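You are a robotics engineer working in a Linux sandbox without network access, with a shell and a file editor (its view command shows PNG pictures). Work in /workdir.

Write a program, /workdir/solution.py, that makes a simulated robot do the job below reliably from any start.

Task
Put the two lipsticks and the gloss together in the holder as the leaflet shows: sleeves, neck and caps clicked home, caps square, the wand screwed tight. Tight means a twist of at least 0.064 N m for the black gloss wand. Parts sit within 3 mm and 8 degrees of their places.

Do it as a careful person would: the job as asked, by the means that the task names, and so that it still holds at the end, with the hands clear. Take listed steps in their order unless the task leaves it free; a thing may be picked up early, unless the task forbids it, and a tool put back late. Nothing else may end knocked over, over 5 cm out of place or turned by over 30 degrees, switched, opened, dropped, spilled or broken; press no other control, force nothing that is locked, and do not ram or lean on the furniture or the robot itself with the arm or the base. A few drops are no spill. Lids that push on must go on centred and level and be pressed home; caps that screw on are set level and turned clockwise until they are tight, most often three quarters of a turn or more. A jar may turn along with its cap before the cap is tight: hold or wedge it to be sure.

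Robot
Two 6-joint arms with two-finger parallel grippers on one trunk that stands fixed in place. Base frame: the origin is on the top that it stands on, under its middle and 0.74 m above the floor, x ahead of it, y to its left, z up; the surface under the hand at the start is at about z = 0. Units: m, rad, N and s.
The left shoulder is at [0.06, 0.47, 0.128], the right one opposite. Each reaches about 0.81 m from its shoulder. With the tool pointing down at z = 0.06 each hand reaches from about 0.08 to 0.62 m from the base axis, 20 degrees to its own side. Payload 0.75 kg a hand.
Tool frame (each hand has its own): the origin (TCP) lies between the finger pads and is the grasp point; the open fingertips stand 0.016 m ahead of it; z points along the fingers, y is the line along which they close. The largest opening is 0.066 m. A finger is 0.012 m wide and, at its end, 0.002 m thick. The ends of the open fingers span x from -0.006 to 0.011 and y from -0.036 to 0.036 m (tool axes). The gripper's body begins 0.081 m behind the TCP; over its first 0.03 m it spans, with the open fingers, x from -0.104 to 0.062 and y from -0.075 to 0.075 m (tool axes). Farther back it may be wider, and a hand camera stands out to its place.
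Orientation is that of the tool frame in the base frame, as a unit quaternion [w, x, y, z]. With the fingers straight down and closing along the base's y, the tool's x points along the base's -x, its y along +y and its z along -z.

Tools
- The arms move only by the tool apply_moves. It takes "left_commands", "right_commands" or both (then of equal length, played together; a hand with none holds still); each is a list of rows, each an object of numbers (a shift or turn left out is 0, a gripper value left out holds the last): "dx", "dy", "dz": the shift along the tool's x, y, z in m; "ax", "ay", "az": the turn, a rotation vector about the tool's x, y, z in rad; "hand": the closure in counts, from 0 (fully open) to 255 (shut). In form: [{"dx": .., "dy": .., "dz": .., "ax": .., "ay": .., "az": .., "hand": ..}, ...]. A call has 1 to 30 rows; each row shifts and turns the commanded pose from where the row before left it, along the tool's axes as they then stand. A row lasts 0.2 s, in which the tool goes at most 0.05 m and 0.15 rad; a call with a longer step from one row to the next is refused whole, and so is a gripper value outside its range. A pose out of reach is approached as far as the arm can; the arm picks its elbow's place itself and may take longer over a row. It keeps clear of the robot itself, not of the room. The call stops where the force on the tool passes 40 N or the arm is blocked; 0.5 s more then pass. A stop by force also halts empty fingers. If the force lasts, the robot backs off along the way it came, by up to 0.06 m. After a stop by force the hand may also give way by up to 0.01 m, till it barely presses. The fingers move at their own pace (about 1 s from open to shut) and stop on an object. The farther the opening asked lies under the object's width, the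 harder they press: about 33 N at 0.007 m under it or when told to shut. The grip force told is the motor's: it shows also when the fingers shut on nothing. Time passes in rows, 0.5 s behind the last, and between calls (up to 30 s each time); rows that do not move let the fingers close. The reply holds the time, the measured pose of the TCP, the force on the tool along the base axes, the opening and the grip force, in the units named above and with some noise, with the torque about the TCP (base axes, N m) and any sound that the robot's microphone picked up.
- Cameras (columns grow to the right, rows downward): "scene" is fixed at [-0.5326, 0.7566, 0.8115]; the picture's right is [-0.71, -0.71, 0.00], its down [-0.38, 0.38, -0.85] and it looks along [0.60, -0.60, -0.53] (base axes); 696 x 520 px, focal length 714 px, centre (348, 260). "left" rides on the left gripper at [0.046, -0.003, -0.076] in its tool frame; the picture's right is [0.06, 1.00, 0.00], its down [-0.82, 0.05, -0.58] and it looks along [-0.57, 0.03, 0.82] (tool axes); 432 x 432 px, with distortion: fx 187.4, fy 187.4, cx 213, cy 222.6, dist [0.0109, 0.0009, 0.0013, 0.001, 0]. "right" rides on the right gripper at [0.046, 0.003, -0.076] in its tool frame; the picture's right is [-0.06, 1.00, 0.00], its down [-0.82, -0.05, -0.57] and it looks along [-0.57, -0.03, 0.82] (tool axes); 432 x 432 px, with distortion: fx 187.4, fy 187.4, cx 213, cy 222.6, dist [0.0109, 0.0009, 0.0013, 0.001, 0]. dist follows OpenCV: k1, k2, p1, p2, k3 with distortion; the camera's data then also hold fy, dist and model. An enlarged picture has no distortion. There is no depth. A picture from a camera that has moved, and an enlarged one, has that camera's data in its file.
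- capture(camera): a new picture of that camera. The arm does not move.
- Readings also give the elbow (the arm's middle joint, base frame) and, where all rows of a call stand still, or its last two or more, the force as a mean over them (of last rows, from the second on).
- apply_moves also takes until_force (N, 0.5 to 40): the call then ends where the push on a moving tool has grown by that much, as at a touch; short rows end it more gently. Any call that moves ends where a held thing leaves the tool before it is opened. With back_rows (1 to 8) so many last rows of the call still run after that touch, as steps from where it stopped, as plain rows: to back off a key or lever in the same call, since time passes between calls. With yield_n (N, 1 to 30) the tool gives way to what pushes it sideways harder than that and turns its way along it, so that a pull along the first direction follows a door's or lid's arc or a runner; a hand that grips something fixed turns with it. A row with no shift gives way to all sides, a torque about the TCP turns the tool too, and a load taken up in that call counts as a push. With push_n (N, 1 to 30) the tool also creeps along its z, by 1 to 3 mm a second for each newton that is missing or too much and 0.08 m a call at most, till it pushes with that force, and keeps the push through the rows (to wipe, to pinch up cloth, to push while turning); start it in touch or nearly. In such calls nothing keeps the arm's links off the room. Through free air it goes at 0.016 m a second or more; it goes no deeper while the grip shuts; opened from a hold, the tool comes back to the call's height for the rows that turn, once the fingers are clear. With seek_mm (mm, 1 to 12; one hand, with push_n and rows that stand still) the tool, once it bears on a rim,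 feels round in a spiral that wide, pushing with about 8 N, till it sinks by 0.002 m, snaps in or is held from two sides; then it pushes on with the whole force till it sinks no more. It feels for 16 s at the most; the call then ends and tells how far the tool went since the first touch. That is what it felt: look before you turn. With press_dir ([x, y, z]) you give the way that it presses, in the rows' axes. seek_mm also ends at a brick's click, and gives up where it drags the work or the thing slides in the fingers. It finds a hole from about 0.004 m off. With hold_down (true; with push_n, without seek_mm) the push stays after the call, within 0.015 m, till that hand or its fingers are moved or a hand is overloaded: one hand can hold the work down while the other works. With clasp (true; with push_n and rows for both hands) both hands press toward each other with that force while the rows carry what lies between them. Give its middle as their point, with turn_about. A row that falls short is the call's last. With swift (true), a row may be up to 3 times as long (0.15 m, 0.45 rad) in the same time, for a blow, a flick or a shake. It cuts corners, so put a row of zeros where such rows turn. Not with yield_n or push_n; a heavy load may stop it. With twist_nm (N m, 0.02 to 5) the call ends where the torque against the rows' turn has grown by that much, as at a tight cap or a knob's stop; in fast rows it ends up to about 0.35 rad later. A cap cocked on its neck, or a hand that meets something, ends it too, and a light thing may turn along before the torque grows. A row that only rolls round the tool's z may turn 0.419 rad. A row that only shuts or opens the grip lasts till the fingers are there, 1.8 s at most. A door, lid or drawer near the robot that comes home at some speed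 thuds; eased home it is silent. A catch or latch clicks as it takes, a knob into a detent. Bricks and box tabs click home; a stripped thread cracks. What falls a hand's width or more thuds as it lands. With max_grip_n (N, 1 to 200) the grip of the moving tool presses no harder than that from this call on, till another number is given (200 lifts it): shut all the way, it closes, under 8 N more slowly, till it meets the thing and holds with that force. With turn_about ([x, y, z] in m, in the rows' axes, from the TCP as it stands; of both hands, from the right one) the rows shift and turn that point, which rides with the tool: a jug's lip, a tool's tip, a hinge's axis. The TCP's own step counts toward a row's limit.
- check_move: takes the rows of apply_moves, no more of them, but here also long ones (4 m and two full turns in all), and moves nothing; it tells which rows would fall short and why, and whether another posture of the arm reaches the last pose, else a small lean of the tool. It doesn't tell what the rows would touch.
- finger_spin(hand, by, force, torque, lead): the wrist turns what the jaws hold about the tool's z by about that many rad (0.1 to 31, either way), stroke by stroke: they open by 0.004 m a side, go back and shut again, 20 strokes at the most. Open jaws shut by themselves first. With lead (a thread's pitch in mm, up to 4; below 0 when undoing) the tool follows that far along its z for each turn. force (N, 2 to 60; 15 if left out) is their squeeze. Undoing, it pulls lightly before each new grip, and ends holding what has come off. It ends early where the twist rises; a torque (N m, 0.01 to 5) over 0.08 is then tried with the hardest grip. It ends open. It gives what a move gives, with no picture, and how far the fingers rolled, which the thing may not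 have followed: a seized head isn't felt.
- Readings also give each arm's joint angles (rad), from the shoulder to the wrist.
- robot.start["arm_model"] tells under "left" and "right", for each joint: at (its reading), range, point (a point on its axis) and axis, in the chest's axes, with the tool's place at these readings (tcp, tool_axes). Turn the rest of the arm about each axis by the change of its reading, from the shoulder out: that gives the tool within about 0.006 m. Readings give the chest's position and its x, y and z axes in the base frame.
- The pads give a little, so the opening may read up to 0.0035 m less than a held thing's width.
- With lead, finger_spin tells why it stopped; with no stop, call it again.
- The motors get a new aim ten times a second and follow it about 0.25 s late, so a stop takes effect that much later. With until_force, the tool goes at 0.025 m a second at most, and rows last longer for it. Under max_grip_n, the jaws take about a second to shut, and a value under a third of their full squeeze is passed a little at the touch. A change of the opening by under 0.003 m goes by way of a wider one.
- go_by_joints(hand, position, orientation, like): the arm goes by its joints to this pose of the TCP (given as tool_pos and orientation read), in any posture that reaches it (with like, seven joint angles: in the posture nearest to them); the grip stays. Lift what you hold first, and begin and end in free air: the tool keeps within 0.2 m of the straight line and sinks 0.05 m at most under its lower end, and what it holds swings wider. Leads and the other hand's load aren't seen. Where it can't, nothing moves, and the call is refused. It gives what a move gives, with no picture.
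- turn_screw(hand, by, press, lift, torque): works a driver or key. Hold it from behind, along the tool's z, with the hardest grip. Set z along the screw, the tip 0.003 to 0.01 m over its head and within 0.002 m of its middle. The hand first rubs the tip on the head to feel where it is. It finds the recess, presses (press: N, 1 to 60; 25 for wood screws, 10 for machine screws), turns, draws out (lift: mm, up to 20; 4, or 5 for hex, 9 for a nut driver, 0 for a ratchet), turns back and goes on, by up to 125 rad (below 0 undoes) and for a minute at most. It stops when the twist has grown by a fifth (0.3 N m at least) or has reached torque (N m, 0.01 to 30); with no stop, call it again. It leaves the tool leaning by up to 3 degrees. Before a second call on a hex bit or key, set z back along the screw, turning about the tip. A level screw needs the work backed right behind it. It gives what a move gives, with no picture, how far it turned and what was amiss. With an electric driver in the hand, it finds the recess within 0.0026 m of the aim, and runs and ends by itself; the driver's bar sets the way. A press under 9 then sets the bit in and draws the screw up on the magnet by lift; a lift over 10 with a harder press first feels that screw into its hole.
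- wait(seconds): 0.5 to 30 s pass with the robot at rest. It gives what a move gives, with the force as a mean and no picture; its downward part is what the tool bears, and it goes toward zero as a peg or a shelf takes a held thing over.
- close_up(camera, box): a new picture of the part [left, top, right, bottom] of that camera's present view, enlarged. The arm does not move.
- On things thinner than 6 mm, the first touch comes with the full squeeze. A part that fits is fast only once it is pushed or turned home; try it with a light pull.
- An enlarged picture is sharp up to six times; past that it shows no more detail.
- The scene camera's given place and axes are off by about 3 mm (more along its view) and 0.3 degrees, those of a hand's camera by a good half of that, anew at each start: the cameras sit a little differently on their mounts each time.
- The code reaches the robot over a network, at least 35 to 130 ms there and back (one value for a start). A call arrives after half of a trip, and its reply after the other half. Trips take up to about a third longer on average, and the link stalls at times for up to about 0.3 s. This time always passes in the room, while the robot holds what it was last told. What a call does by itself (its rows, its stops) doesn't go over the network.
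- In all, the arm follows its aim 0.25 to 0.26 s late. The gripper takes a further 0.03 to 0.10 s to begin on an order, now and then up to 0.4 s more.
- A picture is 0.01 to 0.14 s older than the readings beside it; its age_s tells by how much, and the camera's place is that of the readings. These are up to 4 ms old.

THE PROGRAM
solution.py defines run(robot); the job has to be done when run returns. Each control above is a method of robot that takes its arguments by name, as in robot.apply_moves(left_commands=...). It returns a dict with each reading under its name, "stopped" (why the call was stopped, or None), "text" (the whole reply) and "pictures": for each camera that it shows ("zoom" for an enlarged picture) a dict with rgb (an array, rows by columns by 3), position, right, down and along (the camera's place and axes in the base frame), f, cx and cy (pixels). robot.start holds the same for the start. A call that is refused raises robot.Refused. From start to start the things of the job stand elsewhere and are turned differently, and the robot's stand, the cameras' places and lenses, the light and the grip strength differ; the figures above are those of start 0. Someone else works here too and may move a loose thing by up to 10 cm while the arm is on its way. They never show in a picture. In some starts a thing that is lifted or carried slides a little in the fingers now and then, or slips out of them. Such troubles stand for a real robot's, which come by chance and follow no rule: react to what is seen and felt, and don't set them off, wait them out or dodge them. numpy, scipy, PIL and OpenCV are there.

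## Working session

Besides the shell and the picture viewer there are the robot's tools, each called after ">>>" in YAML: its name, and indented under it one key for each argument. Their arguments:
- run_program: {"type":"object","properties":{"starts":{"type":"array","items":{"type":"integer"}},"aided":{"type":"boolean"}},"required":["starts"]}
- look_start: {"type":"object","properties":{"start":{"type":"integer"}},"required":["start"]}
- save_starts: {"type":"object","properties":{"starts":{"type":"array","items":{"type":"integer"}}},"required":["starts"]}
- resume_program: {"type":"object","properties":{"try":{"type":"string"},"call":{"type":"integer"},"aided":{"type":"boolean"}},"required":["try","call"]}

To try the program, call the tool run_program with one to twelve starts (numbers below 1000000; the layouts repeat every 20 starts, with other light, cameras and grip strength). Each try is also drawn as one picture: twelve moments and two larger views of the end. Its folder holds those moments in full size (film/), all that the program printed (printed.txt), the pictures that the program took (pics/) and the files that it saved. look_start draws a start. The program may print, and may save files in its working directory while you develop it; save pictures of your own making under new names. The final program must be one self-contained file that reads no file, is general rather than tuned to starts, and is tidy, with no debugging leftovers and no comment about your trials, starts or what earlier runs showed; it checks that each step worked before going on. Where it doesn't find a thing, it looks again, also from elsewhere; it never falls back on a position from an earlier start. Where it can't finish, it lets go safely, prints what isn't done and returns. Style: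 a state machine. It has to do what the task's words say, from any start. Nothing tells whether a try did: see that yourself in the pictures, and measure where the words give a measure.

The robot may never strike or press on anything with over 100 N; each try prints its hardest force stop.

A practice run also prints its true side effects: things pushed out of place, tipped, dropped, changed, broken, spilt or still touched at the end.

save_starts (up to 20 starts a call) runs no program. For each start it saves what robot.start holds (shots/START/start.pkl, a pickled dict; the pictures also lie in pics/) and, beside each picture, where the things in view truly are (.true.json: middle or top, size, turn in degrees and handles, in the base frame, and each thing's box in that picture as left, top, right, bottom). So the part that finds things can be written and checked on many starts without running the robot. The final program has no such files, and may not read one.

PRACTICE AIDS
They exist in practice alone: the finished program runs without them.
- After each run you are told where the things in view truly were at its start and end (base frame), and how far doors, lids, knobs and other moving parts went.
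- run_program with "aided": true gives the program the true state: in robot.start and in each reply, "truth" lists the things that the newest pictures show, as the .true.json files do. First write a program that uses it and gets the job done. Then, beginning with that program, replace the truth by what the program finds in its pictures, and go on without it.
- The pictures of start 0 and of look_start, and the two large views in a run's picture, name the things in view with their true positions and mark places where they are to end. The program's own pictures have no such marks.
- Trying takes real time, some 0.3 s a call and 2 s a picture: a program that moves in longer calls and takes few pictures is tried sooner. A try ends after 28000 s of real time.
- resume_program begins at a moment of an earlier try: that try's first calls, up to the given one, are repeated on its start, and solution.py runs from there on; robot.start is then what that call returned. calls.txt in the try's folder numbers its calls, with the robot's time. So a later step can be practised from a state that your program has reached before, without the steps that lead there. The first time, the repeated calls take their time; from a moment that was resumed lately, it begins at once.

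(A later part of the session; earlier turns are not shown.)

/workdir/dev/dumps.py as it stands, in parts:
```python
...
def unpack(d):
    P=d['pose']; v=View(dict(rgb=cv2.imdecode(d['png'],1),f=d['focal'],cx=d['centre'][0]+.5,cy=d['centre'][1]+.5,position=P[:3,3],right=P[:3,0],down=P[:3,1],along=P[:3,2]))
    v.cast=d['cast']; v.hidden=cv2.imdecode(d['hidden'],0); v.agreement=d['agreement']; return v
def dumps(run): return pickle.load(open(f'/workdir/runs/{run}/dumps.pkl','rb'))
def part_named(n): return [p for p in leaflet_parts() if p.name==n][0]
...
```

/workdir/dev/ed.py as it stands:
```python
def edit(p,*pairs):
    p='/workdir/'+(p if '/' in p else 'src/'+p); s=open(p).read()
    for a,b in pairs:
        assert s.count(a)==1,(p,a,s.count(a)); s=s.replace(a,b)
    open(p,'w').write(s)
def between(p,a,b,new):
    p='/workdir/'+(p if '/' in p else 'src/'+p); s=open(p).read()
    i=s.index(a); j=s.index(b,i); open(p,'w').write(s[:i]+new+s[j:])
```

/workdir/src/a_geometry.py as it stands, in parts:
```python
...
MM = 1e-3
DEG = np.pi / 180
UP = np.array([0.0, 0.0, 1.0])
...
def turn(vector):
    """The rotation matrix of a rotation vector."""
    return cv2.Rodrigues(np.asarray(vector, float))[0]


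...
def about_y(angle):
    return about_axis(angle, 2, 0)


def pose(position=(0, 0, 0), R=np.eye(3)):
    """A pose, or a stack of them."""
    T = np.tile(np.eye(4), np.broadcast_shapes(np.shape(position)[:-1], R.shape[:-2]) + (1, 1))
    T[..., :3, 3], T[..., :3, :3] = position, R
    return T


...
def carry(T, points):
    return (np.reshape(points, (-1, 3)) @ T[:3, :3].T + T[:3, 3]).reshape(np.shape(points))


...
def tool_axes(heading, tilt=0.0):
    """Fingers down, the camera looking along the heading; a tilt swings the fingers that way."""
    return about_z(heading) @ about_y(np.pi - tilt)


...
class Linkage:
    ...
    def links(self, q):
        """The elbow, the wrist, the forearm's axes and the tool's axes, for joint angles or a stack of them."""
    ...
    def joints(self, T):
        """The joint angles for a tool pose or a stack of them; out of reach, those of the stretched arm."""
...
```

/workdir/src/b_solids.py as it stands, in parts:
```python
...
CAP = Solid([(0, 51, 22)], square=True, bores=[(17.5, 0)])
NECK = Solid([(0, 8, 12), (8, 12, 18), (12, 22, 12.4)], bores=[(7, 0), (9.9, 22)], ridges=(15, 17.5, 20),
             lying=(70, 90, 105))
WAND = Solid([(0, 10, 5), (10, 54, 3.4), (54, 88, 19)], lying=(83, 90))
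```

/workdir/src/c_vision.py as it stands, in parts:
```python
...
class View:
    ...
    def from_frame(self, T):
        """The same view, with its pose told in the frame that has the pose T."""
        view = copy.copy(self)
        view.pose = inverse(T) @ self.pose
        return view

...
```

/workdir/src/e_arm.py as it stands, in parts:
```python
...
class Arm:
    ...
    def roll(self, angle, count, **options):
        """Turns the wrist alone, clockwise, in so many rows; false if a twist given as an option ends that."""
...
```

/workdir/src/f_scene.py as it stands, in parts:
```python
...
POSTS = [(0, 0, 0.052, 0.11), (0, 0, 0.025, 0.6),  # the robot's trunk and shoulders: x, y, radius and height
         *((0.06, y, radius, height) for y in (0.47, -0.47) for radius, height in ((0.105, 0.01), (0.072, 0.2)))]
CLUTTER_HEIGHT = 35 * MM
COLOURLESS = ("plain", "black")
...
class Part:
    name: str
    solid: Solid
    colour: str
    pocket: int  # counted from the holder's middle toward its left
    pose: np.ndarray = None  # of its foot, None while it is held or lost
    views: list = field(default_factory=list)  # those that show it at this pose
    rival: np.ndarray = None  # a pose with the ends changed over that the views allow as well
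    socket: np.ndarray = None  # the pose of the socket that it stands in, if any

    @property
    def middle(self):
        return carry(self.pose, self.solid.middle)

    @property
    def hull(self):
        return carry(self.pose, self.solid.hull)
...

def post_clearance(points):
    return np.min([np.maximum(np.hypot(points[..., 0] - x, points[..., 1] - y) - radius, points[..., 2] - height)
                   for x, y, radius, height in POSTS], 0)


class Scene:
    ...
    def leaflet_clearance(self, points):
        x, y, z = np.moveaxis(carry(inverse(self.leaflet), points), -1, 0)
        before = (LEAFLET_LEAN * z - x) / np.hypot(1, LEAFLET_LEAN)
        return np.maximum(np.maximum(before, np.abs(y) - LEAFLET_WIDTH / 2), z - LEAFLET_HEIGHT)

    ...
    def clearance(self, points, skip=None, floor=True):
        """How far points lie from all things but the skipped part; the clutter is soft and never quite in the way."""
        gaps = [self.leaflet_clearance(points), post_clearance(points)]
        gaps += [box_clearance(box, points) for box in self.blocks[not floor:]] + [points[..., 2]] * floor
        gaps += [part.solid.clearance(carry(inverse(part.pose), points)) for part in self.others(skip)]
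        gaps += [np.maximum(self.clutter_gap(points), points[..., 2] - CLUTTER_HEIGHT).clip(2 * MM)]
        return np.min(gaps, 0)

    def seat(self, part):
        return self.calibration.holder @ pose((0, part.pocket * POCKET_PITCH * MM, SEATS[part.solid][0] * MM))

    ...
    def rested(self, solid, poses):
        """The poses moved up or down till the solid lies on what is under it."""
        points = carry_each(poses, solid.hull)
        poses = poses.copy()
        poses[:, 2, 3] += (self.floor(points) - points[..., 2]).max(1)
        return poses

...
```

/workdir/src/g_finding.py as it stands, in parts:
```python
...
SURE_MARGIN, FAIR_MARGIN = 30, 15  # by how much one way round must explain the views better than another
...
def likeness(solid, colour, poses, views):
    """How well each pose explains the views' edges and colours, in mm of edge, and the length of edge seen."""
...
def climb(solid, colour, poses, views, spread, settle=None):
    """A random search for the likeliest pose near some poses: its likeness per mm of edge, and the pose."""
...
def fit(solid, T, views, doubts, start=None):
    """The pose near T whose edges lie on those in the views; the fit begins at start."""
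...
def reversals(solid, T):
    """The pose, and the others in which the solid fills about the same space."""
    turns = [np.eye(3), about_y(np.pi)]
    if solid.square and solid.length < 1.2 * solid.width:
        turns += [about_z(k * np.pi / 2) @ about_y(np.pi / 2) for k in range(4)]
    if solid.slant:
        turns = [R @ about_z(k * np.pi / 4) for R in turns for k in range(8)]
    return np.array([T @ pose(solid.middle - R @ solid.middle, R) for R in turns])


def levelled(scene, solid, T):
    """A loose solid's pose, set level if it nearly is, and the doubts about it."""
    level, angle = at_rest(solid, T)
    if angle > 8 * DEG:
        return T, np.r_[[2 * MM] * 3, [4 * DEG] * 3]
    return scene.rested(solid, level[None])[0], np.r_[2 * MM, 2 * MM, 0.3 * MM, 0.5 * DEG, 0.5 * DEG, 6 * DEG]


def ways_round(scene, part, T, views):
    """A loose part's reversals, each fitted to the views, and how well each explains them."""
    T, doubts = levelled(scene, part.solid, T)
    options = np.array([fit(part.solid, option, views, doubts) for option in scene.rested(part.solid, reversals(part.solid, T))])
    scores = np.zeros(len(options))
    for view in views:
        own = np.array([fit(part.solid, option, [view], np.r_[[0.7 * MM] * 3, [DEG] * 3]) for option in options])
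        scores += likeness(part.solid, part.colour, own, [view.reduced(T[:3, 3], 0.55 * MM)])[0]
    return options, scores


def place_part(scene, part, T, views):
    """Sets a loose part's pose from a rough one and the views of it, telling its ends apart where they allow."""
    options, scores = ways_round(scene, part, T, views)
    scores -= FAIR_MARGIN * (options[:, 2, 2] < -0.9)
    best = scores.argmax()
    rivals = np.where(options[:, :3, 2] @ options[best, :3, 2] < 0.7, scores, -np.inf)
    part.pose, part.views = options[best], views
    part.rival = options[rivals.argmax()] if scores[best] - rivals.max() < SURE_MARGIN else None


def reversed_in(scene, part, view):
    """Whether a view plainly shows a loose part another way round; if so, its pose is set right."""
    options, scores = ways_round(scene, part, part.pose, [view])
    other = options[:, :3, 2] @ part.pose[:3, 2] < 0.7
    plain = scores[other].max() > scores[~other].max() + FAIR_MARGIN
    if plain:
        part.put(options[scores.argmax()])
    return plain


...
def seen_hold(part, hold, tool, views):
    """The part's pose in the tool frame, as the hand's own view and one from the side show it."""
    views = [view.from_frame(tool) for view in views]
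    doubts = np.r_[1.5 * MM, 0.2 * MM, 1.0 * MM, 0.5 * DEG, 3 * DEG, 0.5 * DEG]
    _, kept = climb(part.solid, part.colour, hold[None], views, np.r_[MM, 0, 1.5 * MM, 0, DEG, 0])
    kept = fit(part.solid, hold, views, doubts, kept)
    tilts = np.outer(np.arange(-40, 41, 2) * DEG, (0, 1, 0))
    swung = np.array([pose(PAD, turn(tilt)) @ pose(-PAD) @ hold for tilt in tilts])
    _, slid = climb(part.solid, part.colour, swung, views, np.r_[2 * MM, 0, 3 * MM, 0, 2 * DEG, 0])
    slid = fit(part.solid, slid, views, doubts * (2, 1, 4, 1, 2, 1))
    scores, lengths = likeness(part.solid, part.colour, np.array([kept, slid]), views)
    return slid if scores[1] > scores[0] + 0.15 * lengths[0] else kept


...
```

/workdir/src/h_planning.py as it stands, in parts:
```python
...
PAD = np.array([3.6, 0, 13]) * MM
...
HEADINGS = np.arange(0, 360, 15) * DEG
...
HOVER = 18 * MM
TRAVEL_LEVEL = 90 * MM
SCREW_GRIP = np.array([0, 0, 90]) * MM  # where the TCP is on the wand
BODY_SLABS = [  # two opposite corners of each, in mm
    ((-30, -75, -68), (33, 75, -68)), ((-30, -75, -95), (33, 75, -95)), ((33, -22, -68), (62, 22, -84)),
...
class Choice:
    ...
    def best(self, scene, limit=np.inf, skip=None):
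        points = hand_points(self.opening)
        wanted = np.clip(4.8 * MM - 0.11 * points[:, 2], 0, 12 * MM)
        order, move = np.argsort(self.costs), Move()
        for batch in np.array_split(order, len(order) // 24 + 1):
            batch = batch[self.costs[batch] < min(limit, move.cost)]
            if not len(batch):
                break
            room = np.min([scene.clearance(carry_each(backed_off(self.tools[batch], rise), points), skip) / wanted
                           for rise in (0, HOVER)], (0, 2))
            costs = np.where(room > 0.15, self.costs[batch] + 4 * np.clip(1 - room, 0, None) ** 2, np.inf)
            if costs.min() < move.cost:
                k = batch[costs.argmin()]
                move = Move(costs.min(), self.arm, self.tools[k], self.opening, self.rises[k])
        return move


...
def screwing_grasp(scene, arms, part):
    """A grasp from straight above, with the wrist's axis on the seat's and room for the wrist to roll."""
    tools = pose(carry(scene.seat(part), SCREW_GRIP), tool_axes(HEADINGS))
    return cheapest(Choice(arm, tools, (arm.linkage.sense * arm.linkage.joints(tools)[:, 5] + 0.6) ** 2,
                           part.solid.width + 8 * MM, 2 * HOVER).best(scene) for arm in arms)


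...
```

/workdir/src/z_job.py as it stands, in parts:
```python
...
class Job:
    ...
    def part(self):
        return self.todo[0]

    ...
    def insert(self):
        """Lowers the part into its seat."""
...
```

```bash
cd /workdir && cp -r src dev/src_v3 && python3 - <<'E'
import sys; sys.path.insert(0,'dev')
from ed import *
edit('h_planning.py',
("""SCREW_GRIP = np.array([0, 0, 90]) * MM  # where the TCP is on the wand
""","""SCREW_HEIGHT, SCREW_BITE = 90 * MM, 1.5 * MM  # the TCP on the wand, and the wand's axis from it toward the pads' middle
"""),
('''    """A grasp from straight above, with the wrist's axis on the seat's and room for the wrist to roll."""
    tools = pose(carry(scene.seat(part), SCREW_GRIP), tool_axes(HEADINGS))
''','''    """A grasp from straight above, with the wrist's axis near the seat's and room for the wrist to roll."""
    tools = pose(carry(scene.seat(part), SCREW_HEIGHT * UP), tool_axes(HEADINGS)) @ pose((-SCREW_BITE, 0, 0))
'''),
("part.solid.width + 8 * MM, 2 * HOVER).best(scene)","part.solid.width + 24 * MM, 2 * HOVER).best(scene)"),
("""                           for rise in (0, HOVER)], (0, 2))
""","""                           for rise in (0, HOVER)], (0, 2))
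            elbows, wrists, _, _ = self.arm.linkage.links(self.arm.linkage.joints(self.tools[batch]))
            room = np.minimum(room, (post_clearance(np.linspace(elbows, wrists, 12)).min(0) - 20 * MM) / (15 * MM))
"""))
edit('f_scene.py',
("""CLUTTER_HEIGHT = 35""","""KEEP_OUT = [(0.06, y, 0.102, 0.2) for y in (0.47, -0.47)]  # the room that the robot keeps free round its shoulders
CLUTTER_HEIGHT = 35"""),
("def post_clearance(points):","def post_clearance(points, posts=POSTS):"),
("for x, y, radius, height in POSTS], 0)","for x, y, radius, height in posts], 0)"),
("self.leaflet_clearance(points), post_clearance(points)]","self.leaflet_clearance(points), post_clearance(points, POSTS + KEEP_OUT)]"),
("""    socket: np.ndarray = None  # the pose of the socket""","""    certainty: float = 0.0  # by how much the views spoke for this way round
    socket: np.ndarray = None  # the pose of the socket"""))
edit('b_solids.py',("""ridges=(15, 17.5, 20),
             lying=(70, 90, 105))""","""ridges=(15, 17.5, 20),
             lying=[105])"""))
edit('g_finding.py',
("""    if angle > 8 * DEG:
        return T,""","""    if angle * solid.length > 7 * MM:
        return T,"""),
("np.r_[2 * MM, 2 * MM, 0.3 * MM, 0.5 * DEG","np.r_[2 * MM, 2 * MM, 1.5 * MM, 0.5 * DEG"),
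("""    T, doubts = levelled(scene, part.solid, T)
    options = np.array([fit(part.solid, option, views, doubts) for option in scene.rested(part.solid, reversals(part.solid, T))])
""","""    starts = [levelled(scene, part.solid, option) for option in scene.rested(part.solid, reversals(part.solid, T))]
    options = np.array([fit(part.solid, start, views, doubts) for start, doubts in starts])
"""),
("""    return np.array([T @ pose(solid.middle - R @ solid.middle, R) for R in turns])""",
"""    if solid is NECK:
        turns.append(turn(np.pi * T[2, :3]))
    return np.array([T @ pose(solid.middle - R @ solid.middle, R) for R in turns])"""),
("""    part.pose, part.views = options[best], views
    part.rival = options[rivals.argmax()] if scores[best] - rivals.max() < SURE_MARGIN else None
""","""    part.pose, part.views, part.certainty = options[best], views, scores[best] - rivals.max()
    part.rival = options[rivals.argmax()] if part.certainty < SURE_MARGIN else None
"""),
("scores[~other].max() + FAIR_MARGIN","scores[~other].max() + max(part.certainty, SURE_MARGIN)"))
E
grep -n -A70 "bring wiper" runs/038_start306/trace.txt | sed -n 1,150p
```

```text
368:[397 t517] bring wiper neck
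369-        travel 36 [ 1.5  1.  -0.3] [-0.2  0.1 -0.4]
370-     to right c2.4 pad [295.  -68.1  94.6] hd -0 tilt -28 roll 0 op 20 | hold d[0.3 0.  0.6] r[0.  1.5 0. ]
371-     held [295.4 -66.8 106.2] tilt 1 | true tilt 20 err [-4.2 -0.6  6.2] <<<
372-[402 t526] insert wiper neck
373-        move 2 [1.5 0.2 2.2] [ 0.1  0.2 -0.2]
374-        settle 1 [ 0.6 -0.3  1.7] [ 0.4  0.  -0.2]
375-        settle 1 [0.4 0.7 1.4] [ 0.3 -0.2  0. ]
376-        settle 1 [-1.3  0.5  0.5] [ 0.1  0.1 -0.2]
377-         level 6.0 [-2.3  0.6  8.8] [1.8, 3.2, 13.7]
378-         level 1.5 [-2.4  1.3  7.4] [1.0, 0.1, 17.4]
379-     seek -1 17 s [-2.8  0.1  1.1] ["right joints allow a turn about the tool's z of: [2.094, -3.84]", 'the right tool went since the first touch: [-0.0004, -0.0016, -0.0062]']
380-[409 t548] press wiper neck
381-         press [-2.1 -0.7  1. ] [3.3, 8.5, 21.6]
382-         press [ 0.  -1.7  0.5] [-2.2, 5.3, 26.4]
383-         press [ 2.6 -2.9 -0.7] [-0.9, 7.8, 30.9]
384-         press [ 5.3 -4.  -1.4] [-3.7, 6.3, 36.7]
385-   #414 apply_moves stopped: stopped in row 1 (right hand): the force on the tool passed its limit at 44 N (the readings are from after the stop); the commanded pose is now the measured one heard: None
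386-[414 t552] recover wiper neck
387-         out 4.5 [-0.4 -0.7  1.9] [-1.3, -0.3, -5.8]
388-         out 9.0 [ 0.8 -1.   5.6] [0.8, -0.1, -5.5]
389-         out 13.5 [ 1.  -0.6 10. ] [1.6, 1.7, -5.9]
390-         out 18.0 [ 0.9 -1.1 13.2] [-0.3, 1.1, -6.2]
391-         out 22.5 [ 1.2 -1.2 17.7] [-0.6, 0.4, -5.7]
392-         out 27.0 [ 1.3 -1.5 22.1] [-0.2, 0.3, -5.9]
393:[421 t558] bring wiper neck
394-        travel 26 [ 2.8 -1.9 -5.8] [-0.4  0.1 -0.2]
395-     to right c2.3 pad [294.5 -68.7  96. ] hd 160 tilt -27 roll 0 op 20 | hold d[-3.6  0.  -0.2] r[0.  1.2 0. ]
396-     held [290.2 -69.2  99.7] tilt 1 | true tilt 73 err [ 6.6 -2.9 -3.3] <<<
397-[425 t564] insert wiper neck
398-        move 1 [ 0.6 -1.6 -1.8] [-0.5 -0.   0.2]
399-        settle 1 [1.1 0.2 0.3] [-0.1 -0.1 -0.1]
400-        settle 1 [ 0.5 -1.  -1.5] [-0.1  0.  -0.2]
401-        settle 1 [0.5 0.8 1.4] [0.1 0.1 0.2]
402-         level 10.5 [ 0.1 -1.2  8.7] [1.0, 0.8, 5.4]
403-         level 6.0 [ 0.2 -0.2  6.8] [0.4, 3.0, 4.8]
404-         level 1.5 [0.3 0.2 0.9] [-0.1, 2.8, 5.4]
405-         level -3.0 [1.3 1.1 0.6] [-0.4, 2.2, 11.5]
406-[433 t572] press wiper neck
407-         press [-0.7  1.7  0.1] [3.0, 6.0, 19.1]
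408-         press [-5.8  2.6 -0.6] [2.4, 4.4, 23.2]
409-         press [-9.4  3.1 -1.3] [2.1, 3.6, 29.2]
410-         press [-13.    3.5  -2. ] [4.1, 3.6, 34.1]
411-   #438 apply_moves stopped: stopped in row 1 (right hand): the force on the tool passed its limit at 40 N (the readings are from after the stop); the commanded pose is now the measured one heard: None
412-[438 t576] recover wiper neck
413-         out 4.5 [-2.3 -0.1  2.2] [0.3, -1.1, -5.9]
414-         out 9.0 [-1.7  0.2  6.4] [-0.2, -1.3, -6.5]
415-         out 13.5 [-1.2  0.6 10.5] [0.6, -0.2, -7.3]
416-         out 18.0 [-1.6 -0.6 13.6] [4.6, 13.4, -0.4]
417-         out 22.5 [-1.5 -0.6 18.3] [0.5, -0.4, -5.4]
418-         out 27.0 [-1.4 -0.6 22.3] [0.3, 0.8, -6.8]
419:[445 t582] bring wiper neck
420-        travel 14 [-2.  -0.1 -6. ] [-0.5  0.6 -0.2]
421-     to right c2.3 pad [294.8 -66.6  98. ] hd -140 tilt -28 roll 0 op 20 | hold d[-1.9 -0.   1.3] r[-0.  -0.6 -0. ]
422-     held [289.8 -69.1  99.2] tilt 1 | true tilt 76 err [ 4.3  5.2 -5.8] <<<
423-[449 t585] insert wiper neck
424-        move 1 [-1.8  0.3 -2.5] [-0.3  0.7  0.3]
425-        settle 1 [ 0.7 -0.4 -1.6] [-0.1  0.1 -0.3]
426-        settle 1 [ 0.7 -0.5 -0.6] [-0.2 -0.1 -0. ]
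427-        settle 1 [ 0.7 -0.4 -0.4] [-0.2 -0.1  0.1]
428-         level 6.0 [ 1.  -0.   6.3] [1.6, 1.0, 5.1]
429-         level 1.5 [ 0.6 -0.6  1. ] [1.4, 0.0, 5.2]
430-         level -3.0 [ 0.6 -0.3 -1. ] [1.0, 1.1, 7.5]
431-[456 t592] press wiper neck
432-         press [ 0.5 -0.1 -1.8] [2.3, 3.6, 13.1]
433-         press [-1.2 -1.5 -1.6] [1.1, 1.0, 14.8]
434-         press [-2.7 -2.7 -2.2] [1.1, 0.0, 19.9]
435-         press [-4.2 -2.7 -2. ] [5.3, 8.4, 26.8]
436-         press [-6.4 -3.2 -2.3] [4.3, 7.6, 32.1]
437-         press [-8.  -3.5 -2.6] [4.2, 5.2, 37.4]
438-[462 t596] check wiper neck
439-        move 3 [-0.4  0.2  0.6] [-0.1 -0.1  0. ]
440-     refind False score 0.07 shift [-0.2 -0.9  9.6] [292.7 -69.2  96.6] tilt 0 | true tilt 105 err [86.3 45.8 80.6] <<< agree [ 0 66 38] [40 90  0]
441-[468 t600] survey wiper neck
442-        travel 39 [-0.5  0.3  0.3] [-0.1  0.   0.3]
443-        travel 5 [-1.  -1.2  0.5] [ 0.  -0.1 -0.3]
444-        travel 15 [1.3 0.5 2.1] [ 0.1 -0.2 -0.2]
445-        travel 7 [ 0.6  0.3 -1.1] [-0.  -0.1  0.2]
446-        travel 29 [ 0.7 -0.5  0.6] [-0.2  0.2 -0.1]
447-        travel 38 [-0.7  0.4 -1.1] [-0.1  0.2 -0.2]
448-        travel 32 [-0.5 -0.1  0.4] [ 0.  -0.2 -0. ]
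449-        travel 5 [-0.7  1.   2.1] [ 0.  -0.2  0.3]
450-        travel 15 [-0.2  0.  -0.9] [0.  0.1 0.1]
451-        travel 6 [-0.9 -1.8  0.2] [ 0.1 -0.1 -0.1]
452-        travel 28 [ 1.4  2.5 -0.2] [-0.1  0.  -0.2]
453-     wiper neck [ 204.7 -115.2   17. ] tilt 90 | true tilt 105 err [-1.7 -0.2  1. ] margin 23 rival 
454-     gloss wand [ 381.  -227.5   60.1] tilt 0 | true tilt 1 err [1.1 0.4 0.1] margin 0  socket
455-     leaflet [145.   19.1   0. ] board [303.  -10.4  -4.9 293.2 -10.4  -4.8] cpu 18
456-[514 t662] choose wiper neck
457-[514 t662] inspect wiper neck
458-        travel 38 [ 0.3 -0.   0.6] [ 0.1 -0.3  0.4]
459-        travel 16 [-2.4 -0.5  0.7] [ 0.2 -0.2  0.5]
460-     refind True score 0.40 shift [ 0.4 -1.6 -0. ] [ 205.1 -116.8   17. ] tilt 90 | true tilt 105 err [-1.3 -1.8  1. ] agree [35  0  0]
461-     [ 204.7 -115.2   16.9] tilt 90 | true tilt 105 err [-1.7 -0.3  0.9] margin 17
462-[520 t686] choose wiper neck
463-[520 t686] inspect wiper neck
464-        travel 49 [-1.3 -1.8 -0.4] [ 0.2  0.  -0. ]
465-     refind True score 0.39 shift [-0.1 -0.1  0. ] [ 204.6 -115.3   16.9] tilt 90 | true tilt 105 err [-1.8 -0.4  0.9] agree [35  0  0]
466-     [ 204.7 -115.2   17.2] tilt 90 | true tilt 105 err [-1.8 -0.3  1.2] margin 34
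467-[524 t699] choose wiper neck
468-     pick right c1.3 pad [ 197.3 -116.5   17.2] hd 10 tilt 60 roll -1 op 24 cpu 0
469-[524 t699] approach wiper neck
470-        travel 10 [ 1.3 -0.3  0.6] [-0.1  0.2 -0. ]
471-     refind True score 0.39 shift [-3.7 -0.2 -0.3] [ 201.  -115.5   16.9] tilt 90 | true tilt 105 err [-5.4 -0.5  0.9] <<< agree [42 28 80]
472-     this way by -12
473-[528 t704] grasp wiper neck
474-        settle 1 [ 1.4  0.4 -1.1] [-0.2 -0.1  0.3]
475-        settle 1 [ 0.2  0.3 -0.2] [-0.1  0.2 -0.1]
476-        move 7 [-0.2 -0.  -0.6] [ 0.1  0.2 -0.4]
477-        move 3 [-0.3  1.9  0.7] [0.2 0.1 0.3]
478-     width 10.7
479:[533 t710] bring wiper neck
480-        travel 56 [-0.4  0.4  1.6] [ 0.2 -0.1  0.1]
481-     to right c2.8 pad [294.  -67.6  95.9] hd -140 tilt -30 roll -0 op 20 | hold d[-1.1 -0.1  0.8] r[-0.1  0.4 -0. ]
482-     held [291.1 -68.5 107.8] tilt 1 | true tilt 16 err [-0.5  0.9  5.8] <<<
483-[538 t723] insert wiper neck
484-        move 2 [-0.9  0.   0.1] [-0.1 -0.1  0.2]
485-        settle 1 [-0.6  0.   0.3] [ 0.  -0.1 -0.2]
486-         level 6.0 [1.6 2.  9.2] [-1.1, 0.6, 7.3]
487-         level 1.5 [2.3 3.5 8.8] [1.7, 2.2, 10.3]
488-   #543 apply_moves stopped: stopped in row 5 (right hand): it sank and bears again, or is held from two sides; the commanded pose is now the measured one heard: snap
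489-     seek -1 6 s [ 0.9 -0.4  4.6] ["right joints allow a turn about the tool's z of: [5.411, -0.524]", 'the right tool went since the first touch: [-0.0013, -0.0039, -0.0039]', 'heard: snap', 'stops so far: 2, the hardest at 44 N']
490-[543 t733] press wiper neck
491-[543 t733] check wiper neck
492-        move 3 [-0.8 -0.2 -3.4] [-0.1  0.2  0.1]
493-     refind True score 0.52 shift [-0.4 -0.2  0.1] [292.5 -68.6  87.1] tilt 0 | true tilt 0 err [-0.1 -0.2  0.1] agree [  0  67 100] [29 87  0]
494-[549 t736] advance wiper neck
495-[549 t736] choose gloss wand
496-     pick right c0.0 pad [ 381.1 -227.4   89.1] hd 33 tilt -0 roll -0 op 31 cpu 0
497-[549 t736] approach gloss wand
498-        travel 27 [ 0.9  0.3 -0.3] [-0.2 -0.2  0. ]
499-     refind True score 0.50 shift [-0.4  0.2 -2.4] [ 380.8 -226.8   57.6] tilt 1 | true tilt 0 err [ 1.   1.1 -2.4] <<< agree [50  0 73]
500-[554 t746] grasp gloss wand
501-        settle 1 [ 1.2  0.4 -0.4] [-0.3  0.1 -0.1]
502-        settle 1 [-0.2 -0.7 -0.2] [-0.1  0.1 -0.1]
503-        move 7 [-0.1 -0.5  0.1] [ 0. -0. -0.]
504-         out 4.5 [-0.2  0.1  3.2] [0.2, 1.3, -6.4]
505-         out 9.0 [0.8 0.1 9. ] [-0.2, 1.1, -7.2]
506-         out 13.5 [ 0.2 -0.2 13.4] [-0.3, 1.1, -6.8]
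507-         out 18.0 [ 0.3  0.  17.6] [0.8, 0.5, -7.2]
508-         out 22.5 [-0.  -0.5 21.1] [-0.1, 0.7, -7.4]
509-         out 27.0 [ 0.2  0.  26.5] [1.9, -0.1, -7.0]
510-         out 31.5 [ 0.5  0.  31.1] [0.9, 0.1, -6.1]
511-         out 36.0 [-0.3 -0.5 35.9] [1.7, 0.8, -6.6]
512-         out 40.5 [ 0.2  0.2 39.2] [-5.6, -4.9, -4.4]
513-         out 45.0 [-0.1  0.1 44.8] [0.4, 0.3, -6.1]
514-         out 49.5 [-0.6 -0.1 49.6] [1.0, -0.4, -5.3]
515-         out 54.0 [-0.6 -0.3 53.3] [-3.5, -2.0, -5.3]
516-         out 58.5 [-0.5 -0.1 56.9] [0.0, -0.7, -6.1]
517-         out 63.0 [-0.4 -0.7 62.1] [0.9, 0.3, -6.0]
```

```bash
cd /workdir && cat dev/dumps.py dev/lib.py dev/sheet.py dev/t26.py dev/t27.py dev/env.sh
```

```text
from lib import *
def unpack(d):
    P=d['pose']; v=View(dict(rgb=cv2.imdecode(d['png'],1),f=d['focal'],cx=d['centre'][0]+.5,cy=d['centre'][1]+.5,position=P[:3,3],right=P[:3,0],down=P[:3,1],along=P[:3,2]))
    v.cast=d['cast']; v.hidden=cv2.imdecode(d['hidden'],0); v.agreement=d['agreement']; return v
def dumps(run): return pickle.load(open(f'/workdir/runs/{run}/dumps.pkl','rb'))
def part_named(n): return [p for p in leaflet_parts() if p.name==n][0]
def scene_of(d):
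    cal=Calibration(); cal.x=d['x']; sc=Scene(cal,leaflet_parts()); sc.leaflet=cal.board@flat_pose(0.2,0,0)
    for p in sc.parts: p.pose=d['others'].get(p.name)
    return sc,[p for p in sc.parts if p.name==d['name']][0]
import glob,pickle,sys,time
for f in sorted(glob.glob('/workdir/src/[a-z]_*.py')): exec(compile(open(f).read(),f,'exec'))
from sheet import sheet
np.set_printoptions(precision=3,suppress=True,linewidth=200)
class FakeRobot:
    def __init__(s,start): s.start=start
def dots(view,shape,T,im=None,col=(255,255,0),scale=2):
    if im is None: im=cv2.resize(view.rgb,None,fx=scale,fy=scale,interpolation=cv2.INTER_CUBIC)
    P=shape.edges(inverse(T)[:3,3],False)[0]; Q=carry(T,P)
    for u in view.pixels(Q[Q[:,2]>0.02]):
        if abs(u).max()<2000: cv2.circle(im,tuple(((u+.5)*scale-.5).round().astype(int)),1,col,-1)
    return im
import sys,pickle,numpy as np,cv2
def sheet(ims,cols,size,labels=None,path='/tmp/a.png'):
    rows=(len(ims)+cols-1)//cols
    W,H=(size,size) if np.isscalar(size) else size
    out=np.zeros((rows*H,cols*W,3),np.uint8)
    for i,im in enumerate(ims):
        t=cv2.resize(np.ascontiguousarray(im),(W,H),interpolation=cv2.INTER_AREA if im.shape[1]>W else cv2.INTER_CUBIC)
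        if labels: cv2.putText(t,str(labels[i]),(2,12),0,0.42,(255,255,0),1)
        out[i//cols*H:(i//cols+1)*H,i%cols*W:(i%cols+1)*W]=t
    cv2.imwrite(path,out[...,::-1])
# approach fit: error in the tool frame against the hold that was truly got
from dumps import *
import os
def cases(runs):
    for run in runs:
        D=dumps(run); S=pickle.load(open(f'/workdir/runs/{run}/snaps.pkl','rb'))
        for i,d in enumerate(D[:-1]):
            h=D[i+1]
            if d['state']=='approach' and d['socket'] is None and h['kind']=='hold' and h['truth'] and h['truth']['fresh']:
                s=[s for s in S if s['call']==d['call'] and s['state']=='grasp']
                if not s: continue
                s=s[0]; part=part_named(d['name']); c=part.solid.length/2*UP
                R=s['move'][2][:3,:3]; got=s['parts'][d['name']][0]
                err=carry(h['hold'],c)-carry(inverse(h['tool']),h['truth']['centre'])
                target=carry(got,c)-R@(err*(1,0,1))
                yield run,d,R,target,c
def variant(scene,part,views,zd,free):
    shifts = np.linspace(-0.75, 0.75, 7) * LEEWAY
    poses = np.array([shifted(part.pose, (x, y, 0)) for x in shifts for y in shifts])
    if free:
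        score, T = climb(part.solid, part.colour, poses, views, SPREAD*(1,1,1,.3,.3,1))
    else: score, T = climb(part.solid, part.colour, poses, views, SPREAD, scene.rested)
    level, doubts = levelled(scene, part.solid, pose(T[:3, 3], between(part.pose, T, 0.5)[:3, :3]))
    if free==2:
        level=shifted(level,(part.middle-carry(level,part.solid.middle))*(1,1,0)); doubts[:2]=zd*MM*1.5
    doubts[2]=max(doubts[2],zd*MM)
    return fit(part.solid, level, views, doubts, T)
if __name__=='__main__':
  V=[(0.3,0),(1.5,0),(1.5,1),(1.0,2),(2,2)]
  E=[];A=[]
  for run,d,R,target,c in cases(sorted(r for r in os.listdir('../runs') if r[:3] in sys.argv[1:])):
    sc,part=scene_of(d); part.pose=d['pose']; views=[unpack(v) for v in d['views']]
    e=[(R.T@(carry(part.pose,c)-target))[[0,2]]/MM]+[(R.T@(carry(variant(sc,part,views,*v),c)-target))[[0,2]]/MM for v in V]
    E.append(e); ag=max(views[0].agreement[:2]); A.append(ag)
    if np.abs(e[1:]).max()>1.8: print(run,d['call'],d['name'],'tilt %.0f'%(np.arccos(-R[2,2])/DEG),'ag %.2f'%ag,*np.round(e,1))
  E=np.array(E);A=np.array(A)
  for m in (A>0.1,A<=0.1): print(m.sum(),np.sqrt((E[m]**2).mean(0)).round(2).tolist())
from dumps import *
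ims=[];L=[]
for run,calls in (('038_start306',(386,390,402,520,528,538)),('038_start316',(359,368,369,370,378))):
  for d in dumps(run):
    if d['name']=='wiper neck' and d['call'] in calls:
        sc,part=scene_of(d); views=[unpack(v) for v in d['views']]
        if d['kind']=='refind':
            part.pose=d['pose']; refind(sc,part,views); T=part.pose
        else: T=d['tool']@seen_hold(part,d['hold'],d['tool'],views)
        for v in views:
            im=dots(v,part.solid,inverse(v.pose)@T); c=(v.project(carry(T,part.solid.middle))*2).astype(int); h=int(0.026*v.focal*2/np.linalg.norm(T[:3,3]-v.pose[:3,3]))
            im=cv2.copyMakeBorder(im,400,400,400,400,0); c+=400
            ims.append(im[c[1]-h:c[1]+h,c[0]-h:c[0]+h]); L.append(f"{run[-3:]} {d['call']} {d['state']}")
sheet(ims,4,330,L)
export OMP_NUM_THREADS=1 OPENBLAS_NUM_THREADS=1 MALLOC_TRIM_THRESHOLD_=2000000000 MALLOC_MMAP_THRESHOLD_=2000000000
```

```bash
cd /workdir && ls runs/*/dumps.pkl | tr '\n' ' ' && cat > dev/t28.py <<'E'
# seen_hold variants
from dumps import *
import os
def two(part, hold, tool, views, wide):
    views = [view.from_frame(tool) for view in views]
    doubts = np.r_[1.5 * MM, 0.2 * MM, 1.0 * MM, 0.5 * DEG, 3 * DEG, 0.5 * DEG]
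    _, kept = climb(part.solid, part.colour, hold[None], views, np.r_[MM, 0, 1.5 * MM, 0, DEG, 0])
    kept = fit(part.solid, hold, views, doubts, kept)
    if wide:
        swung = np.array([pose(PAD, about_y(tilt)) @ pose(-PAD) @ hold @ pose(slide * UP) for tilt in np.arange(-84, 85, 3) * DEG for slide in np.arange(-9, 10, 3) * MM])
    else:
        swung = np.array([pose(PAD, about_y(tilt)) @ pose(-PAD) @ hold for tilt in np.arange(-40, 41, 2) * DEG])
    _, slid = climb(part.solid, part.colour, swung, views, np.r_[2 * MM, 0, 3 * MM, 0, 2 * DEG, 0])
    slid = fit(part.solid, slid, views, doubts * (2, 1, 4, 1, 2, 1))
    scores, lengths = likeness(part.solid, part.colour, np.array([kept, slid]), views)
    return kept, slid, scores, lengths
if __name__=='__main__':
  for run in sorted(r for r in os.listdir('../runs') if r[:3] in sys.argv[1:]):
    if not os.path.exists(f'../runs/{run}/dumps.pkl'): continue
    for d in dumps(run):
        if d['kind']!='hold' or not d['truth'] or not d['truth']['fresh']: continue
        part=part_named(d['name']); views=[unpack(v) for v in d['views']]; c=part.solid.length/2*UP
        def err(H):
            T=d['tool']@H; return np.linalg.norm(carry(T,c)-d['truth']['centre'])/MM, abs(np.arccos(np.clip(T[2,2],-1,1))/DEG-d['truth']['tilt'])
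        out=[]
        k,s,sc,ln=two(part,d['hold'],d['tool'],views,1)
        ek,es=err(k),err(s)
        gain=(sc[1]-sc[0])/ln[0]
        if max(ek[0],es[0])>2.5 or max(ek[1],es[1])>6:
            print(run,d['call'],d['name'],'kept %.1f/%.0f'%ek,'slid %.1f/%.0f'%es,'scores',sc.round(0),'len',ln.round(0),'gain %.2f'%gain, 'BAD'*int((gain>0.15)!=(es[0]+es[1]/4<ek[0]+ek[1]/4)),flush=True)
E
cd dev && . ./env.sh && (timeout 500 python3 t28.py 038 > /tmp/o1 & timeout 500 python3 t28.py 026 034 035 036 037 > /tmp/o2; wait; cat /tmp/o1 /tmp/o2)
```

```text
runs/026_start220/dumps.pkl runs/026_start221/dumps.pkl runs/026_start222/dumps.pkl runs/026_start223/dumps.pkl runs/026_start227/dumps.pkl runs/026_start232/dumps.pkl runs/035_start241/dumps.pkl runs/036_start242/dumps.pkl runs/036_start248/dumps.pkl runs/036_start249/dumps.pkl runs/036_start250/dumps.pkl runs/037_start251/dumps.pkl runs/037_start253/dumps.pkl runs/037_start262/dumps.pkl runs/037_start268/dumps.pkl runs/037_start269/dumps.pkl runs/037_start270/dumps.pkl runs/038_start300/dumps.pkl runs/038_start301/dumps.pkl runs/038_start306/dumps.pkl runs/038_start307/dumps.pkl runs/038_start312/dumps.pkl runs/038_start316/dumps.pkl runs/040_start312/dumps.pkl runs/041_start312/dumps.pkl 038_start300 174 silver sleeve kept 1.0/1 slid 3.0/3 scores [109. 113.] len [208. 221.] gain 0.02 
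038_start300 218 garnet bullet kept 3.3/1 slid 2.1/2 scores [-12.   8.] len [87. 77.] gain 0.24 
038_start301 393 wiper neck kept 1.5/2 slid 4.1/4 scores [79. 85.] len [242. 278.] gain 0.02 
038_start306 234 petal bullet kept 2.7/1 slid 0.4/0 scores [63. 96.] len [86. 92.] gain 0.37 
038_start306 262 garnet cap kept 3.4/1 slid 3.3/8 scores [102. 137.] len [221. 210.] gain 0.16 BAD
038_start306 266 garnet cap kept 6.4/1 slid 0.6/1 scores [144. 208.] len [237. 221.] gain 0.27 
038_start306 402 wiper neck kept 7.5/19 slid 0.8/0 scores [45. 94.] len [210. 261.] gain 0.23 
038_start306 425 wiper neck kept 8.0/72 slid 0.5/1 scores [38. 76.] len [220. 224.] gain 0.17 
038_start306 449 wiper neck kept 8.8/75 slid 3.6/22 scores [38. 72.] len [235. 261.] gain 0.15 BAD
038_start306 538 wiper neck kept 5.9/15 slid 0.9/6 scores [57. 73.] len [221. 298.] gain 0.07 BAD
038_start306 579 gloss wand kept 2.7/0 slid 2.7/0 scores [139. 139.] len [275. 275.] gain 0.00 BAD
038_start307 105 petal case kept 3.4/1 slid 0.5/1 scores [ 54. 117.] len [213. 203.] gain 0.30 
038_start307 326 garnet cap kept 1.3/179 slid 1.3/179 scores [128. 128.] len [197. 197.] gain 0.00 BAD
038_start307 340 garnet cap kept 1.0/176 slid 1.0/176 scores [108. 109.] len [197. 197.] gain 0.00 
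038_start307 354 garnet cap kept 2.0/175 slid 2.2/175 scores [62. 77.] len [75. 75.] gain 0.21 BAD
038_start307 462 garnet cap kept 5.0/1 slid 0.3/1 scores [ 48. 130.] len [185. 172.] gain 0.44 
038_start312 239 silver sleeve kept 2.4/1 slid 2.8/0 scores [41. 57.] len [152. 155.] gain 0.11 
038_start312 370 petal cap kept 2.5/0 slid 0.7/0 scores [163. 176.] len [211. 217.] gain 0.06 BAD
038_start316 387 wiper neck kept 2.7/14 slid 9.5/3 scores [-5. 20.] len [149. 141.] gain 0.17 BAD
026_start220 224 garnet bullet kept 1.6/1 slid 1.8/9 scores [60. 69.] len [101. 104.] gain 0.09 
026_start220 470 gloss wand kept 3.5/1 slid 4.4/10 scores [ 92. 115.] len [276. 228.] gain 0.09 
026_start220 474 gloss wand kept 4.7/2 slid 4.1/6 scores [ 81. 104.] len [283. 221.] gain 0.08 
026_start227 194 petal case kept 4.9/175 slid 1.8/168 scores [50. 54.] len [193.  97.] gain 0.02 BAD
026_start227 215 petal case kept 0.3/178 slid 0.3/178 scores [117. 118.] len [324. 324.] gain 0.00 BAD
026_start232 216 silver sleeve kept 5.1/1 slid 1.9/10 scores [18. 45.] len [232. 257.] gain 0.11 BAD
035_start241 430 garnet bullet kept 3.0/2 slid 0.7/1 scores [60. 83.] len [78. 86.] gain 0.30 
035_start241 609 gloss wand kept 2.8/2 slid 2.8/1 scores [107. 101.] len [295. 295.] gain -0.02 BAD
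036_start242 288 gloss wand kept 6.4/15 slid 2.8/1 scores [-16.  90.] len [238. 327.] gain 0.44 
036_start248 544 gloss wand kept 4.7/4 slid 4.5/4 scores [76. 75.] len [236. 236.] gain -0.01 BAD
036_start248 634 gloss wand kept 4.7/0 slid 0.9/1 scores [37. 94.] len [283. 270.] gain 0.20 
036_start248 638 gloss wand kept 3.9/8 slid 4.7/7 scores [63. 53.] len [247. 246.] gain -0.04 
036_start248 724 gloss wand kept 3.0/4 slid 3.3/4 scores [44. 47.] len [270. 270.] gain 0.01 
036_start249 141 gloss wand kept 2.8/0 slid 1.2/1 scores [101. 119.] len [270. 283.] gain 0.07 BAD
036_start249 194 gloss wand kept 2.6/2 slid 3.6/6 scores [77. 98.] len [278. 295.] gain 0.08 
036_start249 296 gloss wand kept 52.9/175 slid 37.3/109 scores [32. 33.] len [383. 217.] gain 0.00 BAD
036_start249 482 gloss wand kept 0.6/1 slid 5.0/10 scores [62. 72.] len [369. 382.] gain 0.03 
036_start249 627 gloss wand kept 4.7/2 slid 9.4/2 scores [59. 61.] len [238. 243.] gain 0.01 
036_start250 188 gloss wand kept 1.5/1 slid 2.7/5 scores [80. 85.] len [278. 299.] gain 0.02 
036_start250 206 gloss wand kept 2.8/1 slid 2.7/0 scores [75. 90.] len [288. 303.] gain 0.05 BAD
036_start250 298 gloss wand kept 3.0/0 slid 1.7/0 scores [16. 51.] len [238. 218.] gain 0.15 BAD
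036_start250 323 gloss wand kept 1.0/1 slid 9.2/5 scores [100. 103.] len [235. 245.] gain 0.01 
037_start268 59 gloss tube kept 3.3/2 slid 0.1/0 scores [196. 264.] len [324. 332.] gain 0.21 
```

```bash
cd /workdir && python3 - <<'E'
import sys; sys.path.insert(0,'dev')
from ed import *
edit('g_finding.py',
("""    tilts = np.outer(np.arange(-40, 41, 2) * DEG, (0, 1, 0))
    swung = np.array([pose(PAD, turn(tilt)) @ pose(-PAD) @ hold for tilt in tilts])
""","""    swung = np.array([pose(PAD, about_y(tilt)) @ pose(-PAD) @ hold @ pose(slide * UP)
                      for tilt in np.arange(-84, 85, 3) * DEG for slide in np.arange(-9, 10, 3) * MM])
"""),("scores[0] + 0.15 * lengths[0]","scores[0] + 0.1 * lengths[0]"))
E
grep -n -B22 -A45 "bring wiper" runs/038_start316/trace.txt | grep -v "travel\|settle\|move" | sed -n 1,90p; cd dev; . ./env.sh; sed -i "s/(359,368,369,370,378)/(359,368,369,370,378,387)/" t27.py; python3 t27.py
```

```text
323-         level 6.0 [ 0.1 -0.1  5.9] [0.9, 1.2, 4.8]
324-         level 1.5 [0.3 0.4 1.3] [1.4, 1.6, 7.0]
326-         level -3.0 [ 0.7  0.7 -0.4] [2.5, 4.9, 14.3]
327-[350 t432] press petal cap
328-[350 t432] check petal cap
330-     refind True score 0.80 shift [0.4 0.1 0.3] [336.6 -59.4  67.8] tilt 0 | true tilt 0 err [ 0.6  0.1 -0.2] yaw err -1 true 0.0 agree [ 0 94 82] [89 91  0]
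331-[356 t435] advance petal cap
332-[356 t435] choose wiper neck
333-     pick right c0.3 pad [157.2  45.5  10.3] hd -23 tilt -7 roll 3 op 30 cpu 0
334-[356 t435] approach wiper neck
336-     refind True score 0.48 shift [ 0.2 -1.4 -1.8] [158.5  43.6   8.9] tilt 105 | true tilt 105 err [ 0.3 -1.2  0.9] agree [  0   0 100]
337-     this way by 10
338-[359 t439] grasp wiper neck
344-     width 16.2
345:[365 t446] bring wiper neck
347-     to right c8.5 pad [165.5 -81.2   9.3] hd 75 tilt 14 roll 0 op 26 | hold d[-0.7  0.1  0.9] r[ 0.  -1.2  0.1]
348-     held [167.  -77.2  27.7] tilt 88 | true tilt 90 err [1.  1.  1.7]
349-[369 t452] set_down wiper neck
351-         level -3.0 [ 0.6  0.9 -1.1] [-0.5, -0.5, 12.2]
353-[374 t458] choose wiper neck
354-     pick right c0.2 pad [165.8 -80.    9.3] hd 75 tilt -35 roll -1 op 30 cpu 0
355-[374 t458] approach wiper neck
357-     refind True score 0.45 shift [ 0.7  2.8 -0. ] [166.7 -76.2   9. ] tilt 90 | true tilt 105 err [0.7 1.  1. ] agree [ 0  0 43]
358-     this way by 19
359-[378 t463] grasp wiper neck
363-     width 16.1
364:[382 t469] bring wiper neck
366-     to right c5.1 pad [ 246.  -119.6   18.7] hd -60 tilt 55 roll 0 op 26 | hold d[ 0.7 -0.  -0.1] r[ 0.   0.4 -0. ]
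367-     held [ 245.2 -120.9   37.8] tilt 0 | true tilt 14 err [ 1.3 -1.5  1.8] <<<
368-[387 t476] set_down wiper neck
373-         level 1.5 [-0.1 -0.6  1.8] [0.5, -0.6, 7.0]
374-         level -3.0 [ 0.  -0.6  1.7] [-5.3, -15.9, 12.3]
376-[396 t486] choose wiper neck
377-     pick right c0.0 pad [ 245.9 -119.4   26.5] hd 59 tilt 0 roll 0 op 24 cpu 0
378-[396 t486] approach wiper neck
380-     refind True score 0.54 shift [-2.5  3.5  0.1] [ 243.4 -115.9   19.1] tilt 0 | true tilt 0 err [ 0.5 -0.5  0.1] agree [ 25   0 100]
381-     this way by -1
382-[400 t494] grasp wiper neck
386-     width 11.6
387:[404 t499] bring wiper neck
389-     to right c0.0 pad [ 336.2 -117.6   93.5] hd 10 tilt 1 roll 0 op 20 | hold d[ 0.6  0.  -0.9] r[ 0.  1. -0.]
390-     held [ 336.2 -118.3  109.6] tilt 1 | true tilt 0 err [0.3 0.3 0.6]
391-[408 t502] insert wiper neck
396-         level 6.0 [-0.3 -0.3  6.9] [-0.2, 1.3, 4.1]
397-         level 1.5 [0.3 0.2 2.4] [1.2, 0.4, 4.8]
399-         level -3.0 [ 0.7  0.6 -0.3] [3.1, 4.4, 12.7]
400-[415 t509] press wiper neck
401-[415 t509] check wiper neck
403-     refind True score 0.46 shift [0.3 0.1 0.3] [ 336.5 -117.4   87.3] tilt 0 | true tilt 0 err [0.6 0.1 0.3] agree [  0 100  65] [85 89  0]
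404-[421 t512] advance wiper neck
405-[421 t512] choose gloss wand
406-     pick right c0.0 pad [ 425.8 -274.6   89. ] hd 25 tilt 0 roll -0 op 31 cpu 0
407-[421 t512] approach gloss wand
409-     refind True score 0.57 shift [ 0.1  0.2 -1. ] [ 426.  -274.5   59. ] tilt 0 | true tilt 0 err [ 0.4  0.3 -1. ] agree [ 40   0 100]
410-[425 t516] grasp gloss wand
415-         out 4.5 [-0.3 -0.4  3.7] [1.7, 1.5, -5.8]
416-         out 9.0 [-0.4 -0.4  8. ] [1.7, 0.7, -7.2]
417-         out 13.5 [-0.8 -0.4 11.8] [0.4, 0.3, -6.6]
418-         out 18.0 [-0.3 -0.4 17. ] [1.2, 0.3, -6.9]
419-         out 22.5 [-0. -0. 21.] [0.9, 0.7, -6.4]
420-         out 27.0 [-0.3 -0.1 25.6] [1.1, 2.3, -6.9]
421-         out 31.5 [-0.3 -0.5 30.6] [1.3, 0.5, -6.8]
422-         out 36.0 [-0.2 -0.1 34.6] [1.1, 0.4, -5.7]
423-         out 40.5 [-0.7 -0.4 39.5] [1.1, 2.3, -6.5]
424-         out 45.0 [-0.2 -0.7 42.5] [-0.5, -1.8, -5.9]
425-         out 49.5 [-0.2 -0.6 48.9] [2.0, 1.7, -5.8]
426-         out 54.0 [-0.4 -0.5 51.9] [0.4, -0.5, -5.9]
427-         out 58.5 [ 0.2 -0.1 57.7] [1.3, 2.3, -4.6]
428-         out 63.0 [-0.  -0.4 61.8] [1.6, 1.0, -7.2]
429-         out 67.5 [ 0.3 -0.1 65.4] [0.2, -0.6, -6.4]
430-         out 72.0 [ 0.3  0.1 70.7] [1.5, 2.1, -5.1]
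431-         out 76.5 [-0.4 -0.6 75.6] [1.4, 1.2, -6.1]
432-     width 17.4
```

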